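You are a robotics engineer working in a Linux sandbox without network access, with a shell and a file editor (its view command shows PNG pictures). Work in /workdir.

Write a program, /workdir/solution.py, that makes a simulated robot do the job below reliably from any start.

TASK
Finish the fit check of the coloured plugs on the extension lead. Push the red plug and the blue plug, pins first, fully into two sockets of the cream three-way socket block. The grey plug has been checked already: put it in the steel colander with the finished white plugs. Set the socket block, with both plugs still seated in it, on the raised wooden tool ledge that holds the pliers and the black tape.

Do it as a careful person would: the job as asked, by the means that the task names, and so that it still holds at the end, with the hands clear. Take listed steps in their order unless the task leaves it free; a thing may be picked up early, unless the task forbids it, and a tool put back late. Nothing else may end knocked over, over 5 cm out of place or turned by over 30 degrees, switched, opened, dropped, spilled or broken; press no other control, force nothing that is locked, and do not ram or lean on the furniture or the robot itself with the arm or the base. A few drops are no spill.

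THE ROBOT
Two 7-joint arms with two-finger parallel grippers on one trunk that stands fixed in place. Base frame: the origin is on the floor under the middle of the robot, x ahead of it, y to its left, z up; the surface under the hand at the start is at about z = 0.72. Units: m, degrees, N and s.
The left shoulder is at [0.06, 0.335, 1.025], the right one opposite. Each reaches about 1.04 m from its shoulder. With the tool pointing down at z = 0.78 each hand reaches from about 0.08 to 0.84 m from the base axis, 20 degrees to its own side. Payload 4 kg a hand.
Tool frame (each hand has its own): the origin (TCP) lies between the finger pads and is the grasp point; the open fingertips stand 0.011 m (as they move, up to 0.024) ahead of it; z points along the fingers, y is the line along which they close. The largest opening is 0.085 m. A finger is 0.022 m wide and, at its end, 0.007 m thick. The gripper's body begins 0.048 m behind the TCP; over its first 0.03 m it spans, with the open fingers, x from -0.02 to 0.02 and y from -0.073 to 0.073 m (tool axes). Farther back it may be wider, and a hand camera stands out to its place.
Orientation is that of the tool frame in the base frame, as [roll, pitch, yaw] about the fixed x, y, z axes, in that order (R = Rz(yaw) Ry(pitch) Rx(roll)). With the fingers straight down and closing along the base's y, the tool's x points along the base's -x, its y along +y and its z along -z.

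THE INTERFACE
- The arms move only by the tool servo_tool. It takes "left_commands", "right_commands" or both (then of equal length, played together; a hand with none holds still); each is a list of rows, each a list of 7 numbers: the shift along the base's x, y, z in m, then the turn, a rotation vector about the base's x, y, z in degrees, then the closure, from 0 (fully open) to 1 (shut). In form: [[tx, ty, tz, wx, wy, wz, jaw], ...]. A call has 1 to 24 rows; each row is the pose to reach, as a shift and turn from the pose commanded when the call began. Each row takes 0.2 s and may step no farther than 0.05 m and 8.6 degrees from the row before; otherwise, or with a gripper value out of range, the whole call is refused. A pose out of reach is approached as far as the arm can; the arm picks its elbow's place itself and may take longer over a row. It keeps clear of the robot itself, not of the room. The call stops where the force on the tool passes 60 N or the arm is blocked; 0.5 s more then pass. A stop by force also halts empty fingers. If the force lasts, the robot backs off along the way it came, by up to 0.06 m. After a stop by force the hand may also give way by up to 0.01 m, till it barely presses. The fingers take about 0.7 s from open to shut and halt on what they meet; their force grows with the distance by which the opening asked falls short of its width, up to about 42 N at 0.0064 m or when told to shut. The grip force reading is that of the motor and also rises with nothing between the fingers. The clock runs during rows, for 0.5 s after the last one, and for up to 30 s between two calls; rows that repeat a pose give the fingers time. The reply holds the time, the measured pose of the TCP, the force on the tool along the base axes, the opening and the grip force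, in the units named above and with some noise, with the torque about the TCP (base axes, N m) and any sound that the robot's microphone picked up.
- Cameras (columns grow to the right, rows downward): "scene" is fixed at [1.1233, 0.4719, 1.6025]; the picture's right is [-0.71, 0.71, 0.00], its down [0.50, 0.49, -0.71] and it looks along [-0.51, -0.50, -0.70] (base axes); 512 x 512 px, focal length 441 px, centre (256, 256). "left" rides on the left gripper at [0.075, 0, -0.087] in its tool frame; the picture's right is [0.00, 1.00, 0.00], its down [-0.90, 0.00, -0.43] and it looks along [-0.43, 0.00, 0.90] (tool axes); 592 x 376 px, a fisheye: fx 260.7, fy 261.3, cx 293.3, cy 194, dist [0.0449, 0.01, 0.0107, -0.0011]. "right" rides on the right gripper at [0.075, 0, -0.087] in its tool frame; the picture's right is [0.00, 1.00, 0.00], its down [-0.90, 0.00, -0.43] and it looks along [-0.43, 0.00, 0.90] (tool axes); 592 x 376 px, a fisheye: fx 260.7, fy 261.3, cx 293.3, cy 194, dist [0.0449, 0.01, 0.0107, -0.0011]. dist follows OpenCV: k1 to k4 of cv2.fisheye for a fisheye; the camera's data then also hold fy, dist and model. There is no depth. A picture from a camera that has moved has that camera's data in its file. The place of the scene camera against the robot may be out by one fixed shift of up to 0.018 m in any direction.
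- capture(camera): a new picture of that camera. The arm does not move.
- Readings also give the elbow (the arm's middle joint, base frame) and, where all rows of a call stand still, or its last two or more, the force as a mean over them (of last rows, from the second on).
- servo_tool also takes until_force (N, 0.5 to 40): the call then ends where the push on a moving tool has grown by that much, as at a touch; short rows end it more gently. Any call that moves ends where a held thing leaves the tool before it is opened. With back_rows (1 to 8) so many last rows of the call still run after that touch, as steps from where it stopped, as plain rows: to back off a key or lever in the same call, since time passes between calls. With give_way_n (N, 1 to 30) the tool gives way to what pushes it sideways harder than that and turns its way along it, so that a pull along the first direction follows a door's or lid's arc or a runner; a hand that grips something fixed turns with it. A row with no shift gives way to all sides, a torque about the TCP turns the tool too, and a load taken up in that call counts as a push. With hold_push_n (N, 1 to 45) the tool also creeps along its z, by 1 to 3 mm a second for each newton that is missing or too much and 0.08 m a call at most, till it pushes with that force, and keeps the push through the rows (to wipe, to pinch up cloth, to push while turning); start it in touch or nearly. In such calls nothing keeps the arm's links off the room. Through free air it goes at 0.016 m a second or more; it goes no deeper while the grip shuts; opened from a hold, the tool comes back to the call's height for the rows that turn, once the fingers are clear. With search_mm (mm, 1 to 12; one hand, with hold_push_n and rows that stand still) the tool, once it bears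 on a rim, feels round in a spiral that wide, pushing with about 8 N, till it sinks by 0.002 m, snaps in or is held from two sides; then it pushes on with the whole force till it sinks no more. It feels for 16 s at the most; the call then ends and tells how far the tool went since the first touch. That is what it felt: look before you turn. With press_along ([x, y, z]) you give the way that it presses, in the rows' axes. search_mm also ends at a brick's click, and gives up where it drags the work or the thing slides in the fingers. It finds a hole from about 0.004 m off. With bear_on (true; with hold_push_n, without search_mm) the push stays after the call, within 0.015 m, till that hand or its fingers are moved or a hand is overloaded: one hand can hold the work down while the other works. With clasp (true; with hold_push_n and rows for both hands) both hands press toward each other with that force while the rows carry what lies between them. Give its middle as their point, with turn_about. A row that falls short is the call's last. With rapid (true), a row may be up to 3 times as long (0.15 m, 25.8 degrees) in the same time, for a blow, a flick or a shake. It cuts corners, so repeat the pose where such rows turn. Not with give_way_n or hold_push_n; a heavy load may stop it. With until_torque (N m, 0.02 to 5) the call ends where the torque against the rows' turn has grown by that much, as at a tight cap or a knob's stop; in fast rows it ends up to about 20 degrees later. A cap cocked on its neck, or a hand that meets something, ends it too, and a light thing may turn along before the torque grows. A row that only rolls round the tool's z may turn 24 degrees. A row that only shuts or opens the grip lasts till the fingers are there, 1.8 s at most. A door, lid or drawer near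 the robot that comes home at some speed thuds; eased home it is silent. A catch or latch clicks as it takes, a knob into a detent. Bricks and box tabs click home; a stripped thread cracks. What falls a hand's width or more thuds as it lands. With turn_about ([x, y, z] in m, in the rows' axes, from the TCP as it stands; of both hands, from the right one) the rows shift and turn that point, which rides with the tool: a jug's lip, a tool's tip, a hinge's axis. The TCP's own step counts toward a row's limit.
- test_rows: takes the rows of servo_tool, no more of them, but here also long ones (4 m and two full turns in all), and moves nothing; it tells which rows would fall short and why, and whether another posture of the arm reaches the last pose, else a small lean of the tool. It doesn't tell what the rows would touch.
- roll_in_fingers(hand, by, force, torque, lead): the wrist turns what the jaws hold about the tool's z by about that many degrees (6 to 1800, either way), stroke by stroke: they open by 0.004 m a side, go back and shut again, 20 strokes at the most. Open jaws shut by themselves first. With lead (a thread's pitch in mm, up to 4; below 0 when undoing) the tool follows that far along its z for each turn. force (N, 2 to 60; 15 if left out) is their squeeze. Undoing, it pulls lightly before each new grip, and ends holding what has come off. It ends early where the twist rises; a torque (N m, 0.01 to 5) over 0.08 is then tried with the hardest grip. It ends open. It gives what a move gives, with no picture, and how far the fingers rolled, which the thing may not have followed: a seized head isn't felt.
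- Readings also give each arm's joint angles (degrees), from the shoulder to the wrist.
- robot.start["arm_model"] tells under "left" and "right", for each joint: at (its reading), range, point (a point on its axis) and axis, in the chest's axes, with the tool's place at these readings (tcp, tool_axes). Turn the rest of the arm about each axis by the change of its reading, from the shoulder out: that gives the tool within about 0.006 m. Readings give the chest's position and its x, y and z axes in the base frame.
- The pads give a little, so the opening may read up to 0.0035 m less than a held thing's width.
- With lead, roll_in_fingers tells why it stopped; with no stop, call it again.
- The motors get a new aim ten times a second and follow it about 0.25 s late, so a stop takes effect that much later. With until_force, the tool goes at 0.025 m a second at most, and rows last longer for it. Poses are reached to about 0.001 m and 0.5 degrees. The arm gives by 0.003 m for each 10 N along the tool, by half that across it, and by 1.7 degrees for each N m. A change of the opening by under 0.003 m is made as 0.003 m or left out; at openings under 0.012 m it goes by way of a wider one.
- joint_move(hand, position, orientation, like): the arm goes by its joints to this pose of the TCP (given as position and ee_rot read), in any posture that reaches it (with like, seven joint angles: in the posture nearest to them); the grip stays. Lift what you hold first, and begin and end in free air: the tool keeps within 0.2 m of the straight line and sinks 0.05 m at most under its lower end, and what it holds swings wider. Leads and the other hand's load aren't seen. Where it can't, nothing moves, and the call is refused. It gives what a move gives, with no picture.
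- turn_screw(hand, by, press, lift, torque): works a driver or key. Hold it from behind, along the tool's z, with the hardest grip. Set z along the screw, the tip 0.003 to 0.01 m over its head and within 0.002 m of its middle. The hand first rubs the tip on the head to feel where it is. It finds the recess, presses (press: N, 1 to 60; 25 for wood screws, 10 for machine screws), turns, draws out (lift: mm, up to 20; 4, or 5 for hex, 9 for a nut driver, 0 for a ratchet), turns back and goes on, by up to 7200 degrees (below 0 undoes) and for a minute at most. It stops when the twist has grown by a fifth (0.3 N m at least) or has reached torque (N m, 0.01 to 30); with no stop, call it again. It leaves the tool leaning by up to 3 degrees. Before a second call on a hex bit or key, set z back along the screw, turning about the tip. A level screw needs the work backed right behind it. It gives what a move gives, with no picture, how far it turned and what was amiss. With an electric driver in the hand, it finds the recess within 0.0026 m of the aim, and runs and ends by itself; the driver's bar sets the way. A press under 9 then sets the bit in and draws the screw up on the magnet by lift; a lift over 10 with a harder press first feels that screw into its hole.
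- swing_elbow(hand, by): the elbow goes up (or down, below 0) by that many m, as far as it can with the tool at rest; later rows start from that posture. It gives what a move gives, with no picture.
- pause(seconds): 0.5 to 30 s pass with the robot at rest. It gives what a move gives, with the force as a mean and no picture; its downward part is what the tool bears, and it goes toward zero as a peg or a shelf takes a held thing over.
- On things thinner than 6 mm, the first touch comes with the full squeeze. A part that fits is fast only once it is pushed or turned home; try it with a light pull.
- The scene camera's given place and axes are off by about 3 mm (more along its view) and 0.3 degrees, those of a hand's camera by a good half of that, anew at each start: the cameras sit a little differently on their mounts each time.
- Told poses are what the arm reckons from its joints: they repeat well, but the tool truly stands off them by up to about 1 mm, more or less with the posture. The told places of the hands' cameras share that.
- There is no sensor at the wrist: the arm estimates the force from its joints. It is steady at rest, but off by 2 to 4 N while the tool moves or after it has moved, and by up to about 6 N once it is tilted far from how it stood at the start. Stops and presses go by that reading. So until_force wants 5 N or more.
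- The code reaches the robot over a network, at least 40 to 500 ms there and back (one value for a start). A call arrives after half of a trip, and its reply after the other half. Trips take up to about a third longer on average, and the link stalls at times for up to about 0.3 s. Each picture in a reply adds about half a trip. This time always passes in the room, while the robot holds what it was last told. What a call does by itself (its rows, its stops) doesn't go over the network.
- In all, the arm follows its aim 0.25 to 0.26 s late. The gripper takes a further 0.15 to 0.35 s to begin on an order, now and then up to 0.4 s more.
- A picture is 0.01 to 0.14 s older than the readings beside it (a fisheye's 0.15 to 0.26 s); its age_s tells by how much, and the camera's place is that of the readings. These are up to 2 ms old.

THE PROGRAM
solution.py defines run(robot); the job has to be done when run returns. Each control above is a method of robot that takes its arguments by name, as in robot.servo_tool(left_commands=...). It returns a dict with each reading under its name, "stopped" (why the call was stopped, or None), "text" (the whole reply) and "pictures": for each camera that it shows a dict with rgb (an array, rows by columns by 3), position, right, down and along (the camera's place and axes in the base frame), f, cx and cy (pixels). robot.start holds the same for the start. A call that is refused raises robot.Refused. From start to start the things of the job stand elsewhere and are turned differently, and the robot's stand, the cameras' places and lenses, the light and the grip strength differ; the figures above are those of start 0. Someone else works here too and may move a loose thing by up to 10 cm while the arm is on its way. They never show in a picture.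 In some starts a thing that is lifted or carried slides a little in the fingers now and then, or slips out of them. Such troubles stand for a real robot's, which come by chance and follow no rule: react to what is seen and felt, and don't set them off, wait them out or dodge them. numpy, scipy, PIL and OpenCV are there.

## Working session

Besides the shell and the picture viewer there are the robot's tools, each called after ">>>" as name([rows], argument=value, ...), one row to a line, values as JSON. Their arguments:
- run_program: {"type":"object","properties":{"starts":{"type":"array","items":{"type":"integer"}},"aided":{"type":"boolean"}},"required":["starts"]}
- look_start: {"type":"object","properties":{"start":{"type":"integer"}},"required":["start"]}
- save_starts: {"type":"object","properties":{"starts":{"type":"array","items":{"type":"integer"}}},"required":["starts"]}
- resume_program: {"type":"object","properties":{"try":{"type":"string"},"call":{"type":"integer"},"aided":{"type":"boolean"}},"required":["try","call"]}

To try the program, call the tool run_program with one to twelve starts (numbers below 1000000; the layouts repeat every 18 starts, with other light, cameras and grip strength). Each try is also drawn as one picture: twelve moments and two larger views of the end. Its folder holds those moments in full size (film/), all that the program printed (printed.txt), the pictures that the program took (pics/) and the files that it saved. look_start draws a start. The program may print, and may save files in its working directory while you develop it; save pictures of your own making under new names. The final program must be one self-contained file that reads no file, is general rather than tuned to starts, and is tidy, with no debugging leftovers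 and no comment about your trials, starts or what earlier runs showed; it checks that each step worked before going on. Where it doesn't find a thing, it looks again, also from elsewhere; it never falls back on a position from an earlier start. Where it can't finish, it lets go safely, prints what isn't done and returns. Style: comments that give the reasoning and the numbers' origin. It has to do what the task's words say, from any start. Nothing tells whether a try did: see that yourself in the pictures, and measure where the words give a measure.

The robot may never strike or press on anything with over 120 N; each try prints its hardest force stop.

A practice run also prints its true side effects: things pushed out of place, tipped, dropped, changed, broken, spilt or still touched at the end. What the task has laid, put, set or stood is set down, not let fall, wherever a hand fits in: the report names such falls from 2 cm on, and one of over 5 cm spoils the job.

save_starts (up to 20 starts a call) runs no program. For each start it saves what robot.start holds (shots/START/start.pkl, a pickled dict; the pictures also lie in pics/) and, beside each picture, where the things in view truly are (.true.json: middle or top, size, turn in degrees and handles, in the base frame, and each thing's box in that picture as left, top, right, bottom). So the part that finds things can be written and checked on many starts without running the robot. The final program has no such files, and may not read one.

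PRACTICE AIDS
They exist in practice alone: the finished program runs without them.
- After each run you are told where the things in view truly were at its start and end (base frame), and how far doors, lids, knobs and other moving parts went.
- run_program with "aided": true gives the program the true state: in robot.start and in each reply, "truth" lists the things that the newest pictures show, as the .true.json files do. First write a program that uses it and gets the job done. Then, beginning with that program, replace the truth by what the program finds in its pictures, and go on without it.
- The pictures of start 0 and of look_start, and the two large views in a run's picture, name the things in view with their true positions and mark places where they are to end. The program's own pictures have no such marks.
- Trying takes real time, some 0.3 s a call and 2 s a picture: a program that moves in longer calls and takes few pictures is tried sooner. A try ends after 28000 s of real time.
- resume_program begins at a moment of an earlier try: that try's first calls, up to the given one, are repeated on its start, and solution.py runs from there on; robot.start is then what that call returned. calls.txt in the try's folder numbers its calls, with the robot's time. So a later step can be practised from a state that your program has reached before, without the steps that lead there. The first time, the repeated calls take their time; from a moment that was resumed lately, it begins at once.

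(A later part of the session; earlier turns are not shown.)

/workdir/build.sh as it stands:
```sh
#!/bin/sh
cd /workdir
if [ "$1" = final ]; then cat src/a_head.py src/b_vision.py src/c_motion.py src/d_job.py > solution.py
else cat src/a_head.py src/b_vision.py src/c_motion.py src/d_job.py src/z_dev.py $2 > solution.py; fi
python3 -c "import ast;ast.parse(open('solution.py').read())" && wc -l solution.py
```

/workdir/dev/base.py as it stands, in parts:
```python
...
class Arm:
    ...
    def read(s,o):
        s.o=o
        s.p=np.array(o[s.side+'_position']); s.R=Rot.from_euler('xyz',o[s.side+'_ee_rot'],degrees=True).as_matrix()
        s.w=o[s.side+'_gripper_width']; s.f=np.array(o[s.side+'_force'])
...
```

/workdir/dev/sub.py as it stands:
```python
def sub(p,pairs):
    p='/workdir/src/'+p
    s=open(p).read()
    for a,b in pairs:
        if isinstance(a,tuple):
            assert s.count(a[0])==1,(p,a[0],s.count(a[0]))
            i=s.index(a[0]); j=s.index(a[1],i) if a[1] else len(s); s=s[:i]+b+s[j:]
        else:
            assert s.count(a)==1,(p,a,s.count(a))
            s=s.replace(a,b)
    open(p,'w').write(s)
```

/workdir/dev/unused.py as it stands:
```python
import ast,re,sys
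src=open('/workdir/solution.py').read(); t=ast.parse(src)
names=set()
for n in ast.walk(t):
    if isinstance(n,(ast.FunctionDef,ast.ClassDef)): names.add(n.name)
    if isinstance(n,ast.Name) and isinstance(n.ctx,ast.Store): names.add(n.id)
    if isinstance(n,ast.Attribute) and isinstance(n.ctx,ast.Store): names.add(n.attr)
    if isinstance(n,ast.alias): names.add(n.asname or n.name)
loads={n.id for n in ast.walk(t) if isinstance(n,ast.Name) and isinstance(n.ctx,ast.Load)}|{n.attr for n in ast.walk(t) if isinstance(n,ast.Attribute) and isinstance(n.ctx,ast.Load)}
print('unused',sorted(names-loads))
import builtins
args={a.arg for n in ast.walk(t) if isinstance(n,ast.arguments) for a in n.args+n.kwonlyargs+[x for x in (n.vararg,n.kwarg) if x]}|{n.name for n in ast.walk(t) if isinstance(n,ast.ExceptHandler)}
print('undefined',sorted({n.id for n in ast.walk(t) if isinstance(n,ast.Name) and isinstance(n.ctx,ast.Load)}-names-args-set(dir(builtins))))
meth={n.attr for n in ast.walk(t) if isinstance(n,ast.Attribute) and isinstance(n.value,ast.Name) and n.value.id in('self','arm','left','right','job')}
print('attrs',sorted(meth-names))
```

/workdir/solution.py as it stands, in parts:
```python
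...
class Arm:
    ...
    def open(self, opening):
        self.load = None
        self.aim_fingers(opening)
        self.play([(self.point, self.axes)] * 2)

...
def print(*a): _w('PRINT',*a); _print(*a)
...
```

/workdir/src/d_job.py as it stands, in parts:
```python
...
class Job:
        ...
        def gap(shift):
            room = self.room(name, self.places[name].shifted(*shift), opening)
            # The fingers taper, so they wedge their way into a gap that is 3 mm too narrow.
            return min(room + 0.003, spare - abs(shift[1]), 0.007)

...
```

```bash
cd /workdir && grep -nE "PRINT|T (red|steel|blue|three)|stopped|find_plug red|out of reach|tip_over<close_in<|free_spot" runs/025_start67/log.txt | sed -E 's/([0-9]\.[0-9]{3})[0-9]/\1/g; s/ +/ /g' | cut -c1-140 | sed -n 1,90p
```

```text
6: = find_plug red Place([0.454 0.024 ] 179.4 s0.77)
31: = find_plug red Place([0.451 0.023] 179.4 s0.86)
48: T red plug [0.517, -0.169, 0.806] -167.0 0
50:PRINT INJECT enter_socket 1 right 0.015
52: T red plug [0.623, -0.144, 0.734] 15.0 91
54:PRINT trying to seat the red and blue plugs: a held thing slipped out near the right hand
61: = find_plug red None
67: = find_plug red Place([ 0.616 -0.146] -168.8 s0.91)
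73: = free_spot [ 0.561 -0.102 0.72 ]
78: T steel col [0.724, -0.196, 0.773] -124.0 11
79: = find_plug red None
83: T steel col [0.732, -0.202, 0.763] -124.0 0
85: = find_plug red Place([ 0.606 -0.144] -174.4 s0.48)
92: = find_plug red None
97: = find_plug red Place([ 0.606 -0.145] -175.0 s0.48)
104: = find_plug red None
109: = find_plug red Place([ 0.607 -0.144] -174.4 s0.49)
116: = find_plug red None
121: = find_plug red None
127: = find_plug red Place([ 0.616 -0.145] -168.8 s0.90)
131: T steel col [0.73, -0.205, 0.773] -132.0 11
132: = find_plug red None
136: T steel col [0.736, -0.211, 0.763] -134.0 0
138: = find_plug red Place([ 0.622 -0.142] 25.0 s0.52)
145: T steel col [0.73, -0.211, 0.773] -139.0 10
146: = find_plug red None
150: T steel col [0.736, -0.217, 0.763] -140.0 0
152: = find_plug red Place([ 0.623 -0.141 ] 25.0 s0.52)
156:PRINT trying to seat the red and blue plugs: cannot get a steady look at the red plug
161: = find_plug red Place([ 0.623 -0.141] 26.2 s0.55)
170: = free_spot [ 0.561 -0.102 0.72 ]
175: T steel col [0.735, -0.216, 0.77] -142.0 8
176: = find_plug red Place([ 0.621 -0.144] -165.0 s0.92)
177:96 153.9 R tip_over<close_in<uncover [0.623, -0.148, 0.810] w 0.051 f 4.1 
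179:98 158.3 R tip_over<close_in<uncover [0.631, -0.181, 0.765] w 0.053 f 4.3 
185: T red plug [0.629, -0.162, 0.727] 112.0 90
186: T steel col [0.731, -0.226, 0.763] -139.0 0
187: = find_plug red None
192: = find_plug red Place([ 0.630 -0.162] 23.1 s0.65)
199: T steel col [0.727, -0.225, 0.774] -144.0 13
200: = find_plug red None
204: T steel col [0.736, -0.231, 0.763] -144.0 0
206: = find_plug red Place([ 0.630 -0.166] 21.2 s0.74)
213: T steel col [0.732, -0.231, 0.773] -149.0 11
214: = find_plug red None
218: T steel col [0.739, -0.237, 0.763] -150.0 0
220: = find_plug red Place([ 0.630 -0.164] 21.9 s0.77)
227: T steel col [0.733, -0.235, 0.773] -154.0 11
228: = find_plug red Place([ 0.632 -0.163] 22.5 s0.60)
243: T red plug [0.631, -0.171, 0.727] 111.0 90
244: T steel col [0.754, -0.271, 0.763] -168.0 0
246: = find_plug red Place([ 0.633 -0.172] 20.0 s0.75)
251:PRINT trying to seat the red and blue plugs: the red plug is out of the left hand's reach
255: = find_plug red Place([ 0.634 -0.172] 20.0 s0.75)
264: = free_spot [ 0.561 -0.102 0.72 ]
269: = find_plug red Place([ 0.633 -0.171] 20.6 s0.94)
276: T steel col [0.757, -0.272, 0.763] -167.0 0
277: = find_plug red Place([ 0.632 -0.171] 21.2 s0.93)
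284: T steel col [0.759, -0.273, 0.763] -167.0 0
285: = find_plug red Place([ 0.633 -0.171] 20.6 s0.95)
300: T red plug [0.558, -0.103, 0.727] 110.0 90
301: T steel col [0.761, -0.274, 0.763] -167.0 0
303: = find_plug red Place([ 0.561 -0.105 ] 20.0 s0.84)
311: = find_plug red Place([ 0.555 -0.102] 20.0 s0.79)
329: T red plug [0.518, -0.171, 0.804] -166.0 0
334: T red plug [0.521, -0.182, 0.768] -167.0 0
346: T red plug [0.516, -0.168, 0.751] -167.0 0
378: T blue plug [0.53, -0.224, 0.808] -167.0 0
383: T blue plug [0.527, -0.209, 0.768] -167.0 0
395: T blue plug [0.529, -0.223, 0.751] -167.0 0
456: T red plug [0.458, 0.246, 0.836] 0.0 0
457: T three-way [0.458, 0.274, 0.815] 0.0 0
458: T blue plug [0.457, 0.301, 0.836] 0.0 0
461:PRINT all done
```

```bash
cd /workdir && cat > /tmp/e.py <<'EOF'
exec(open('/workdir/dev/sub.py').read())
sub('d_job.py',[
("""                raise
        else:
""","""                raise
            print("the grey plug fell into the colander instead of being set down")
        else:
"""),
])
EOF
python3 /tmp/e.py; ./build.sh final; sed -n '/^# -* the job/,/---- the lead/p' solution.py
```

```text
1311 solution.py
# --------------------------------------------------------------------------- the job

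HOVER = 0.062           # fingertips then pass just over a seated plug
SPARE = 0.0055          # opening to spare on each side of a plug; pictures are good to 3 mm
IN_LEFT = fingertips(PLUG_WIDE) + TIP_GAP - PLUG_THICK / 2     # a plug's middle ahead of the TCP
IN_RIGHT = fingertips(PLUG_THICK) + 0.007      # its front face: the fingers stay 7 mm back
PIN_REACH = IN_RIGHT + PIN_LONG

# The plug changes hands low over the middle of the desk, its pins 38 degrees off plumb:
# that shares the quarter turn between the wrists and keeps both hands off the desk.
MEETING = np.array([0.52, -0.07, DESK + 0.11])
GIVING = attitude(135, -52)
TAKING = GIVING[:, [1, 2, 0]]

# Places of the right hand from which its camera covers the desk, the first one best.
LOOKOUTS = [(0.56, -0.2), (0.46, -0.05), (0.46, -0.38), (0.66, -0.05), (0.68, -0.35)]
LOOKOUT_HEIGHT = DESK + 0.28

LEAN = 20               # leaning out so adds 0.1 m of reach, enough for the colander
ATTEMPTS = 8            # at each step, before the job is given up


def title(name):
    return "socket block" if name == "block" else f"{name} plug"


def footprint(name):
    """Length and width of a thing about its place; a plug's pins reach as far as its tail."""
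    return (BLOCK_LONG, BLOCK_WIDE) if name == "block" else (-2 * PLUG_TAIL, PLUG_WIDE)


def half_turns(angle, near):
    """The angle or its opposite, whichever lies nearer."""
    return wrap(angle, near, 180)


def athwart(block):
    """Axes of the right hand that close along the block, as on a plug standing in it."""
    return attitude(half_turns(block.angle + 90, 30))


class Job:
    def __init__(self, robot):
        # Each arm rests far out on its own side, so that the other can reach across the desk.
        self.left = Arm(robot, "left", (0.06, 0.335, 1.025), 315,
                        ([0.45, 0.42, LOOKOUT_HEIGHT], 225), [-13, 15, 0, 98, 0, 67, 148])
        self.right = Arm(robot, "right", (0.06, -0.335, 1.025), 20,
                         ([0.42, -0.48, LOOKOUT_HEIGHT], 0), [-22, 14, 0, 99, 0, 67, 22])
        self.places = {}        # what lies on the desk, as last seen
        self.mat_room = None
        self.seated = []        # plugs that stand in the block
        self.loose = Counter()  # how often each plug failed to catch
        self.lead_known = False
        self.ledge = None
        self.finished = set()

    def other(self, arm):
        return self.left if arm is self.right else self.right

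    # ---- finding things

    def find(self, view, name, grid):
        if name != "block":
            return find_plug(view, name, grid)
        block = find_block(view, grid, self.seated)
        if block and not self.seated and name in self.places:
            block.angle = half_turns(block.angle, self.places[name].angle)
        return block

    def survey(self, *needed):
        """Find afresh all that lies on the desk, from more places till the needed are seen."""
        names = [name for name in ("block", "red", "blue", "grey", "green")
                 if name not in self.seated and name not in self.finished]
        found = {}
        self.left.park()
        for i, point in enumerate(LOOKOUTS):
            view = self.right.look_from(at_height(point, LOOKOUT_HEIGHT), attitude(0))
            if i == 0:
                self.mat_room = room_on_mat(view)
            for name in names:
                place = found.get(name) or self.find(view, name, WORKSPACE)
                if place:
                    found[name] = place
            if all(name in found for name in needed):
                known = self.places | found
                self.places = {name: known[name] for name in names if name in known}
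                return
        missing = [title(name) for name in needed if name not in found]
        raise Trouble("cannot see the " + " or the ".join(missing))

    def close_in(self, arm, name, pose):
        """Hover over a thing, following it till it is seen where it was expected.

        pose(place) gives the hand's point and axes. Returns the last view.
        """
        for _ in range(6):
            expected = self.places[name]
            arm.travel(*pose(expected))
            view = arm.look()
            seen = self.find(view, name, Grid.around(expected.point, 0.14))
            if seen is None:
                self.survey(name)
                self.other(arm).park()
                continue
            self.places[name] = seen
            if seen.on_edge:
                self.tip_over(arm, name)
            elif seen.near(expected, 0.015, 15):
                return view
        raise Trouble(f"cannot get a steady look at the {title(name)}")

    def room(self, name, hand, opening):
        """The least gap between the other things and fingers that are lowered at this place."""
        def fingers(wide, thick):
            along, across = np.linspace(-wide, wide, 5) / 2, opening / 2 + np.linspace(0, thick, 4)
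            return hand.at(*lattice(along, np.r_[across, -across], [0]))

        low = fingers(FINGER_WIDE, FINGER_THICK)
        high = fingers(0.04, 0.03)      # the knuckles, level with the tail of a seated plug
        gaps = [place.gap(low, *footprint(other))
                for other, place in self.places.items() if other != name]
        if name != "block":
            gaps += [self.places["block"].shifted(SOCKETS[plug]).gap(high, PLUG_THICK, PLUG_WIDE)
                     for plug in self.seated]
        return min(gaps, default=np.inf)

    def neighbour(self, name):
        """The thing of the job, if any, that stands near enough to be in the fingers' way."""
        gaps = {other: place.gap(self.places[name].point, *footprint(other))
                for other, place in self.places.items() if other not in (name, "green")}
        return min((other for other in gaps if gaps[other] < 0.04), key=gaps.get, default=None)

    def free_spot(self, near, radius):
        """The nearest point that both hands reach and that has this much bare mat round it."""
        points = WORKSPACE.points()
        room = self.mat_room.copy()
        for arm in (self.left, self.right):
            room[apart(points, arm.shoulder) > WRIST_REACH - 0.04] = -1
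        usable = points[room >= min(radius, room.max())]
        return usable[np.argmin(apart(usable, near))]

    # ---- handling things

    def pick(self, arm, name, attitudes, clear_way=True):
        """Grip a thing across its width, in the first of attitudes(place) that is in reach.

        With clear_way, a neighbour that leaves no room for the fingers is moved first.
        Returns by how much the grip is higher than usual.
        """
        width, spare = (BLOCK_WIDE, 0.009) if name == "block" else (PLUG_WIDE, SPARE)
        opening = width + 2 * spare
        shifts = ([(along * 0.001, 0) for along in (0, -14, 14, -28, 28)] if name == "block"
                  else [(0, across * 0.001) for across in sorted(range(-4, 5), key=abs)])

        def pose(place, height=TIP_GAP + HOVER, along=0.0, across=0.0):
            for axes in attitudes(place):
                if arm.reaches(tcp_for(place.point, axes, width), axes):
                    return tcp_for(place.at(along, across, height), axes, width), axes
            raise Trouble(f"the {title(name)} is out of the {arm.side} hand's reach")

        def gap(shift):
            room = self.room(name, self.places[name].shifted(*shift), opening)
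            # The fingers taper, so they wedge their way into a gap that is 3 mm too narrow.
            return min(room + 0.003, spare - abs(shift[1]), 0.007)

        for attempt in range(4):
            self.other(arm).park()
            self.uncover(arm, name, pose, opening)
            shifts.sort(key=gap, reverse=True)
            neighbour = self.neighbour(name)
            if clear_way and neighbour and (attempt == 2 or gap(shifts[0]) < 0):
                self.set_aside(neighbour, clear_way=False)
                clear_way = False
                continue
            point, axes = pose(self.places[name], TIP_GAP, *shifts[attempt])
            # When nothing else helps, the lead is gripped along with the block.
            slack = LEAD_THICK if name == "block" and attempt == 3 else 0.0025
            if arm.grip(point, axes, width, opening, slack):
                if name != "block":
                    del self.places[name]
                return arm.point[2] - point[2]
            arm.rise(HOVER)
        raise Trouble(f"the fingers find no clean grip on the {title(name)}")

    def tip_over(self, arm, name):
        """Lay a plug that stands on its edge flat, by brushing its top toward the freer side."""
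        plug, opening, jaw = self.places[name], 0.05, arm.jaw
        side = max((1, -1), key=lambda k: self.room(name, plug.shifted(0, k * 0.02), 0))
        axes = attitude(half_turns(plug.angle, arm.azimuth))
        # The fingertips pass over the block and over the plug once it lies.
        start, end = (tcp_for(plug.at(0, side * across, BLOCK_HIGH + 0.002), axes, opening)
                      for across in (0.005, 0.04))
        arm.aim_fingers(opening)
        arm.move(at_height(start, arm.point[2]), axes)
        if not arm.lower(start[2], step=0.005):
            arm.move(end, step=0.01)
        arm.jaw = jaw
        arm.rise(HOVER)

    def set_down(self, arm, lowest):
        """Lower what is held till it stands, and let go; `lowest` bounds the fingertips."""
        if not arm.lower(tcp_for(lowest * UP, arm.axes, arm.load)[2]):
            raise Trouble("nothing took the held thing where it was to be set down")
        arm.open(arm.load + 0.011)

    def put_on_desk(self, arm, spot):
        tips = partial(tcp_for, axes=arm.axes, opening=arm.load)
        arm.move(at_height(arm.point, max(arm.point[2], tips(spot + 0.03 * UP)[2])))
        arm.move(at_height(tips(spot), arm.point[2]))
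        self.set_down(arm, DESK - 0.008)
        arm.rise(HOVER)

    def set_aside(self, name, clear_way=True):
        """Move a thing, with the nearer hand, to the nearest bare spot that both hands reach."""
        point = self.places[name].point
        arm = min((self.left, self.right), key=lambda arm: apart(arm.shoulder, point))
        spot = self.free_spot(point, footprint(name)[0] / 2 + 0.017)
        self.pick(arm, name, lambda at: [attitude(half_turns(at.angle, arm.middle))], clear_way)
        if name != "block":
            arm.move(at_height(arm.point, CLEAR - 0.03))
        self.put_on_desk(arm, spot)
        self.survey(name)

    def bring_in_reach(self, arm, name, attitudes):
        """Have the other hand move a thing nearer if this one cannot reach it."""
        place = self.places[name]
        if not any(arm.reaches(tcp_for(place.point, axes, 0), axes) for axes in attitudes(place)):
            self.set_aside(name)

    # ---- the lead
```

```bash
cd /workdir && cat > /tmp/e.py <<'EOF'
exec(open('/workdir/dev/sub.py').read())
sub('d_job.py',[
('''        """Find afresh all that lies on the desk, from more places till the needed are seen."""
''','''        """Find afresh all that lies on the desk, from more places till the needed are seen.

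        The green plug is no part of the job; it is noted only to keep the fingers off it.
        """
'''),
("        self.mat_room = None\n","        self.mat_room = None    # where things may be set aside\n"),
("        self.seated = []        # plugs that stand in the block\n","        self.seated = []        # plugs that stand in the block\n        self.finished = set()   # plugs that are known to be where they belong\n"),
("        self.ledge = None\n        self.finished = set()\n","        self.ledge = None\n"),
("""        def gap(shift):
""","""        def gap(shift):     # the least room on either side of the fingers; 7 mm is plenty
"""),
])
EOF
python3 /tmp/e.py; ./build.sh final; python3 dev/unused.py; sed -n '/---- the lead/,$p' solution.py; python3 -c "
import random; random.seed(7)
L=list(range(18)); random.shuffle(L)
print([18*random.randrange(20,55000)+l for l in L])"
```

```text
1314 solution.py
unused ['_', '__init__', 'run']
undefined []
attrs []
    # ---- the lead

    def find_lead_end(self):
        """Turn the block's x to its lead, which shows as a dark spot on one end face."""
        block, marks = self.places["block"], {}
        axes = athwart(block)
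        for end in (1, -1):
            view = self.right.look_from(block.at(end * 0.13, 0, 0.135) - 0.02 * axes[:, 0], axes)
            seen = self.find(view, "block", Grid.around(block.point, 0.08))
            if not (seen and seen.near(block, 0.015, 15)):
                raise Trouble("the socket block is no longer where it was")
            marks[end] = lead_mark(view, seen, end)
        if marks[-1] > marks[1]:
            block.angle = wrap(block.angle + 180)
        self.lead_known = True

    def uncover(self, arm, name, pose, opening):
        """Hover over a thing as close_in does, and take the lead off it if it lies there."""
        for lifts_left in range(4, -1, -1):
            arm.aim_fingers(opening)
            view = self.close_in(arm, name, pose)
            covered = lead_on_top(view, name, self.places[name], self.seated)
            if not (len(covered) and lifts_left):
                return
            self.lift_lead(arm, name, covered)

    def lift_lead(self, arm, name, covered):
        """Pinch the lead and carry it sideways off a thing, by a short way and not onto another."""
        neighbours = apart(covered[:, None], covered) < 0.02
        stretch = covered[neighbours[np.argmax(neighbours.sum(1))]]
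        middle = stretch.mean(0)
        across = np.linalg.svd(stretch - middle)[2][1]
        corners = self.places[name].at(*(BLOCK_OUTLINE if name == "block" else PLUG_OUTLINE).T)

        def shift(way):     # 25 mm more than it takes, as the lead springs back
            return way * (((corners - middle) @ way).max() + 0.025)

        def cost(way):
            others = [apart(middle + shift(way), place.point)
                      for other, place in self.places.items() if other != name]
            return np.linalg.norm(shift(way)) - min(others + [0.05])

        axes = attitude(half_turns(bearing(across) + 90, arm.middle))
        point = tcp_for(middle + 0.0007 * UP, axes, 0)
        arm.aim_fingers(0.018)
        arm.move(at_height(point, arm.point[2]), axes)
        arm.move(point + 0.02 * UP)
        if arm.lower(point[2]):
            arm.rise(0.001)
        if 0.001 < arm.shut() < LEAD_THICK + 0.002:
            arm.rise(0.008)
            arm.move(arm.point + shift(min((across, -across), key=cost)), step=0.012)
            arm.lower(point[2])
        arm.open(0.018)
        arm.rise(0.03)

    # ---- the plugs

    def seat_plugs(self):
        self.right.park()       # into a posture from which its wrist can turn either way
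        while waiting := [name for name in SOCKETS if name not in self.finished]:
            self.seat_next(waiting)

    def seat_next(self, waiting):
        def upright(place):
            return [attitude(place.angle)]

        def above(block):
            return block.at(0, 0, 0.1), athwart(block)

        def leeway(name):
            """How far this plug, once seated, would stand from one that is yet to be gripped."""
            socket = self.places["block"].at(SOCKETS[name])
            return min([apart(socket, self.places[other].point)
                        for other in waiting if other != name] + [0.07])

        name = next((name for name in waiting if name in self.seated), None)
        if name is None:
            self.survey("block", *waiting)
            self.bring_in_reach(self.right, "block", upright)
            self.uncover(self.right, "block", above, FULL_OPENING)
            if not self.lead_known:
                self.find_lead_end()
            name = max(waiting, key=leeway)
            self.bring_in_reach(self.left, name, upright)
            self.hand_over(self.pick(self.left, name, upright))
            self.insert(name)
        while not self.caught(name):
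            self.insert(name)
        self.finished.add(name)

    def hand_over(self, raised):
        """Pass the plug from the left hand, which gripped it `raised` too high, to the right."""
        left, right, pins = self.left, self.right, TAKING[:, 2]
        left.move(at_height(left.point, MEETING[2]))
        left.move(MEETING - GIVING @ [PLUG_FRONT, 0, IN_LEFT + raised], GIVING)
        point = MEETING - IN_RIGHT * pins
        right.aim_fingers(PLUG_THICK + 0.021)
        right.move(point - 0.06 * pins, TAKING)
        right.move(point, step=0.015)
        taken = abs(right.shut() - PLUG_THICK) < 0.003
        if taken:
            right.load = PLUG_THICK
            left.open(0.05)
            left.move(left.point - 0.06 * GIVING[:, 2])
            # Half upright first, so that the move by the joints does not swing the hand low.
            left.move(np.array([0.45, 0.12, DESK + 0.23]), attitude(160, -20))
            left.park()
        else:
            right.open(PLUG_THICK + 0.021)
            right.move(point - 0.06 * pins)
            raise Trouble("the right hand did not get hold of the plug")

    def over_socket(self, name, block, height, share=1.0):
        """The right hand's pose over a plug's socket, or that share of the way out to it."""
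        return block.at(share * SOCKETS[name], 0, height), athwart(block)

    def enter_socket(self, name):
        """Try to lower the pins of the plug in the right hand into their holes."""
        right, touching = self.right, BLOCK_HIGH + PIN_REACH
        self.close_in(right, "block", partial(self.over_socket, name, height=touching + 0.04))
        # Standing the pins on the block midway between two sockets tells how far they
        # stick out of the hand, and brings them into the plane of the holes.
        block = self.places["block"]
        point, axes = self.over_socket(name, block, touching, 0.5)
        right.move(point + 0.016 * UP, axes)
        touched = right.lower(point[2] - 0.016)
        top = right.height
        shift = pin_to_hole(right.look(), block, name, Place(right.point, right.azimuth))
        if touched and shift is not None:
            right.rise(0.003)
            right.move(right.point + shift, step=0.005)
            right.lower(top - PIN_LONG, step=0.002)
            if right.height > top - 0.004:      # on the holes' rims: feel round for them
                right.move(at_height(right.point, top + 0.002))
                right.play([(right.point, right.axes)] * 3, hold_push_n=10, search_mm=4)
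            if right.height < top - 0.004:
                return True
        right.move(at_height(right.point, top + 0.04))
        return False

    def insert(self, name):
        """Push the plug in the right hand into its socket, and let go."""
        right = self.right
        right.snapped = False
        if not any(self.enter_socket(name) for _ in range(4)):
            raise Trouble(f"the pins of the {name} plug do not enter the socket")
        right.lower(right.point[2] - PIN_LONG - 0.025, PUSH, step=0.002)
        self.seated.append(name)
        right.open(PLUG_THICK + 0.012)
        right.rise(0.045)

    def caught(self, name):
        """Whether a plug in the block is fast. If not, it ends in the right hand again."""
        right = self.right
        if right.snapped:
            return True
        # It may have slid in the fingers under the push, so it is pressed again from behind.
        view = self.close_in(right, "block", partial(self.over_socket, name, height=0.11))
        block = self.places["block"]
        if block.rated(standing_rating(view, name)) < 0.3:
            self.seated.remove(name)
            raise Trouble(f"the {name} plug is not in its socket")
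        tail, axes = self.over_socket(name, block, SEATED_HIGH + fingertips(0))
        right.aim_fingers(0)
        right.move(tail + 0.022 * UP, axes)
        right.shut()
        right.lower(tail[2] - 0.02, PUSH, step=0.002)
        proud = right.height - tail[2]
        flush = -0.004 < proud < 0.002      # the arm gives a little under the push
        right.move(tail + 0.022 * UP)
        if right.snapped or (flush and self.loose[name] == 2):
            return True

        # Still no snap: a light pull takes the block along, or else the plug comes out.
        right.open(PLUG_THICK + 0.016)
        right.lower(block.point[2] + BLOCK_HIGH + IN_RIGHT + max(proud, 0))
        if abs(right.shut() - PLUG_THICK) > 0.004:
            right.open(PLUG_THICK + 0.016)
            raise Trouble(f"the fingers find no {name} plug in its socket")
        before = right.look()
        right.rise(0.01)
        if came_along(before, right.look(), block, 0.01):
            right.lower(right.point[2] - 0.015)
            right.open(PLUG_THICK + 0.012)
            right.rise(0.045)
            return True
        right.load = PLUG_THICK
        self.seated.remove(name)
        right.rise(0.045)
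        if not flush:
            raise Trouble(f"the {name} plug stood {proud:.3f} m proud of the block")
        self.loose[name] += 1
        if not self.seated:     # the block's ends may have been mistaken
            block.angle = wrap(block.angle + 180)
        return False

    # ---- the colander

    def see_colander(self, lookouts):
        for point in lookouts:
            view = self.right.look_from(at_height(point, DESK + 0.24), attitude(0, LEAN))
            colander = find_colander(view)
            if colander:
                return colander.point
        raise Trouble("cannot see the colander")

    def hover_over_colander(self, middle, height):
        """Follow the colander till it is seen where expected; returns its middle and the view."""
        for _ in range(3):
            expected = middle
            self.right.move(at_height(expected - [0.02, 0, 0], height), attitude(0, LEAN))
            view = self.right.look()
            seen = find_colander(view)
            middle = seen.point if seen else self.see_colander([expected - [0.06, 0, 0]])
            if seen and apart(middle, expected) < 0.015:
                return middle, view
        raise Trouble("cannot get a steady look at the colander")

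    def put_grey_away(self):
        middle = self.see_colander([(0.68, -0.2), (0.72, -0.38), (0.66, -0.05)])
        try:
            self.survey("grey")
        except Trouble:     # it may have slipped out of the fingers over the colander
            middle, view = self.hover_over_colander(middle, CLEAR + 0.02)
            if not grey_inside(view, middle):
                raise
            print("the grey plug fell into the colander instead of being set down")
        else:
            self.carry_grey(middle)
        self.finished.add("grey")

    def carry_grey(self, middle):
        """Lower the grey plug into the colander till the white plugs bear it."""
        def leaning(plug):      # gripped with the lean that it is set down with, it lands level
            return [attitude(half_turns(plug.angle, 0), LEAN)]

        right = self.right
        self.bring_in_reach(right, "grey", leaning)
        self.pick(right, "grey", leaning)
        right.move(at_height(right.point, CLEAR))
        self.hover_over_colander(middle, CLEAR + 0.01)
        right.move(at_height(right.point, DESK + COLANDER_HIGH))
        self.set_down(right, DESK - 0.003)
        spot = right.point
        right.move(at_height(spot, CLEAR + 0.02))
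        seen = find_colander(right.look())
        if seen and apart(seen.point, spot) > COLANDER_RADIUS - 0.03:
            raise Trouble("the colander was no longer under the grey plug")

    # ---- the ledge

    def see_ledge(self):
        """Find the ledge, which stays put, and look down on its front part."""
        self.right.park()
        for point in ((0.5, 0.25), (0.58, 0.35), (0.5, 0.15), (0.42, 0.3)):
            if self.ledge is None:
                view = self.left.look_from(at_height(point, LOOKOUT_HEIGHT), attitude(180))
                self.ledge = find_ledge(view)
        if self.ledge is None:
            raise Trouble("cannot see the ledge")
        return self.left.look_from(at_height(self.ledge.at(0.11), LOOKOUT_HEIGHT), attitude(180))

    def stands_well(self, view, block):
        """Whether the block is wholly on the ledge, with both plugs in it."""
        along, across = self.ledge.local(block.at(*BLOCK_OUTLINE.T))
        return (along.min() > 0.01 and np.abs(across).max() < LEDGE_WIDE / 2 - 0.01
                and all(block.rated(standing_rating(view, name)) > 0.3 for name in SOCKETS))

    def shelve_block(self):
        """Carry the block to the ledge till it is seen standing there with both plugs."""
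        def grips(block):
            """Either way round, whichever keeps the wrist in range; leaning if need be."""
            azimuth = wrap(block.angle, 225)
            return [attitude(azimuth + 180 * (azimuth < 170), lean) for lean in (0, LEAN, -LEAN)]

        left, lane = self.left, None
        for _ in range(3):
            view = self.see_ledge()
            block = find_block(view, Grid.around(self.ledge.at(0.1), LEDGE_WIDE / 2), self.seated)
            if block and self.stands_well(view, block):
                left.park()
                return
            if block:
                self.places = {"block": block}
                lane = lane or self.ledge.shifted(self.ledge.local(block.point)[0])
            else:
                lane = free_lane(view, self.ledge)
                self.survey("block")
                self.bring_in_reach(left, "block", grips)
            self.pick(left, "block", grips)
            self.carry_block(lane)
        raise Trouble("the socket block does not stand well on the ledge")

    def carry_block(self, lane):
        """The block lands with its lead end still over the ledge's near side, so that the
        lead hangs clear of it, and is then slid to the middle with the lead trailing."""
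        left = self.left
        axes = turned((lane.angle - 90 - self.places["block"].angle) * UP) @ left.axes

        def over(across, height):
            return tcp_for(lane.at(0, across, TIP_GAP + height), axes, BLOCK_WIDE)

        left.rise(0.03)
        left.move(over(-LEDGE_WIDE / 2 - 0.08, 0.025), axes, step=0.03)
        left.move(over(-LEDGE_WIDE / 2 + 0.033, 0.025))
        if not left.lower(over(0, -0.012)[2]):
            self.ledge = None
            raise Trouble("the ledge is not where it was seen")
        left.move(at_height(over(-0.01, 0), left.point[2] + 0.0005), step=0.012)
        self.set_down(left, lane.point[2] - 0.012)
        left.rise(HOVER)

    # ---- after a mishap

    def let_go(self, arm):
        """Open fingers that are shut on what stays where it is, such as the lead."""
        if arm.jaw == 1 and not arm.load:
            arm.open(arm.width + 0.012)

    def unload(self, arm):
        if arm.load:
            self.other(arm).park()
            arm.move(at_height(arm.point, max(arm.point[2], CLEAR - 0.02)))
            self.put_on_desk(arm, self.free_spot(arm.point, 0.06))

    def recover(self):
        """Set down whatever is still held, and bring both hands up and out of the way."""
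        for action in (self.let_go, self.unload, Arm.park):
            for arm in (self.right, self.left):
                try:
                    action(arm)
                except Trouble as trouble:
                    print(f"clearing the {arm.side} hand: {trouble}")

    def attempt(self, words, step):
        """Try a step, from where things then stand, till it works; False if it never does."""
        for _ in range(ATTEMPTS):
            try:
                step()
                return True
            except Trouble as trouble:
                print(f"trying to {words}: {trouble}")
                self.recover()
        return False


def run(robot):
    job = Job(robot)
    steps = [("seat the red and blue plugs", job.seat_plugs),
             ("put the grey plug in the colander", job.put_grey_away),
             ("set the socket block on the ledge", job.shelve_block)]
    for i, (words, step) in enumerate(steps):
        if not job.attempt(words, step):
            print("not done: " + "; ".join(words for words, _ in steps[i:]))
            return
    print("all done")
[107366, 650396, 501147, 70090, 975751, 667392, 146405, 263703, 744277, 740507, 688101, 73340, 681139, 691092, 468305, 58854, 261148, 55306]
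```

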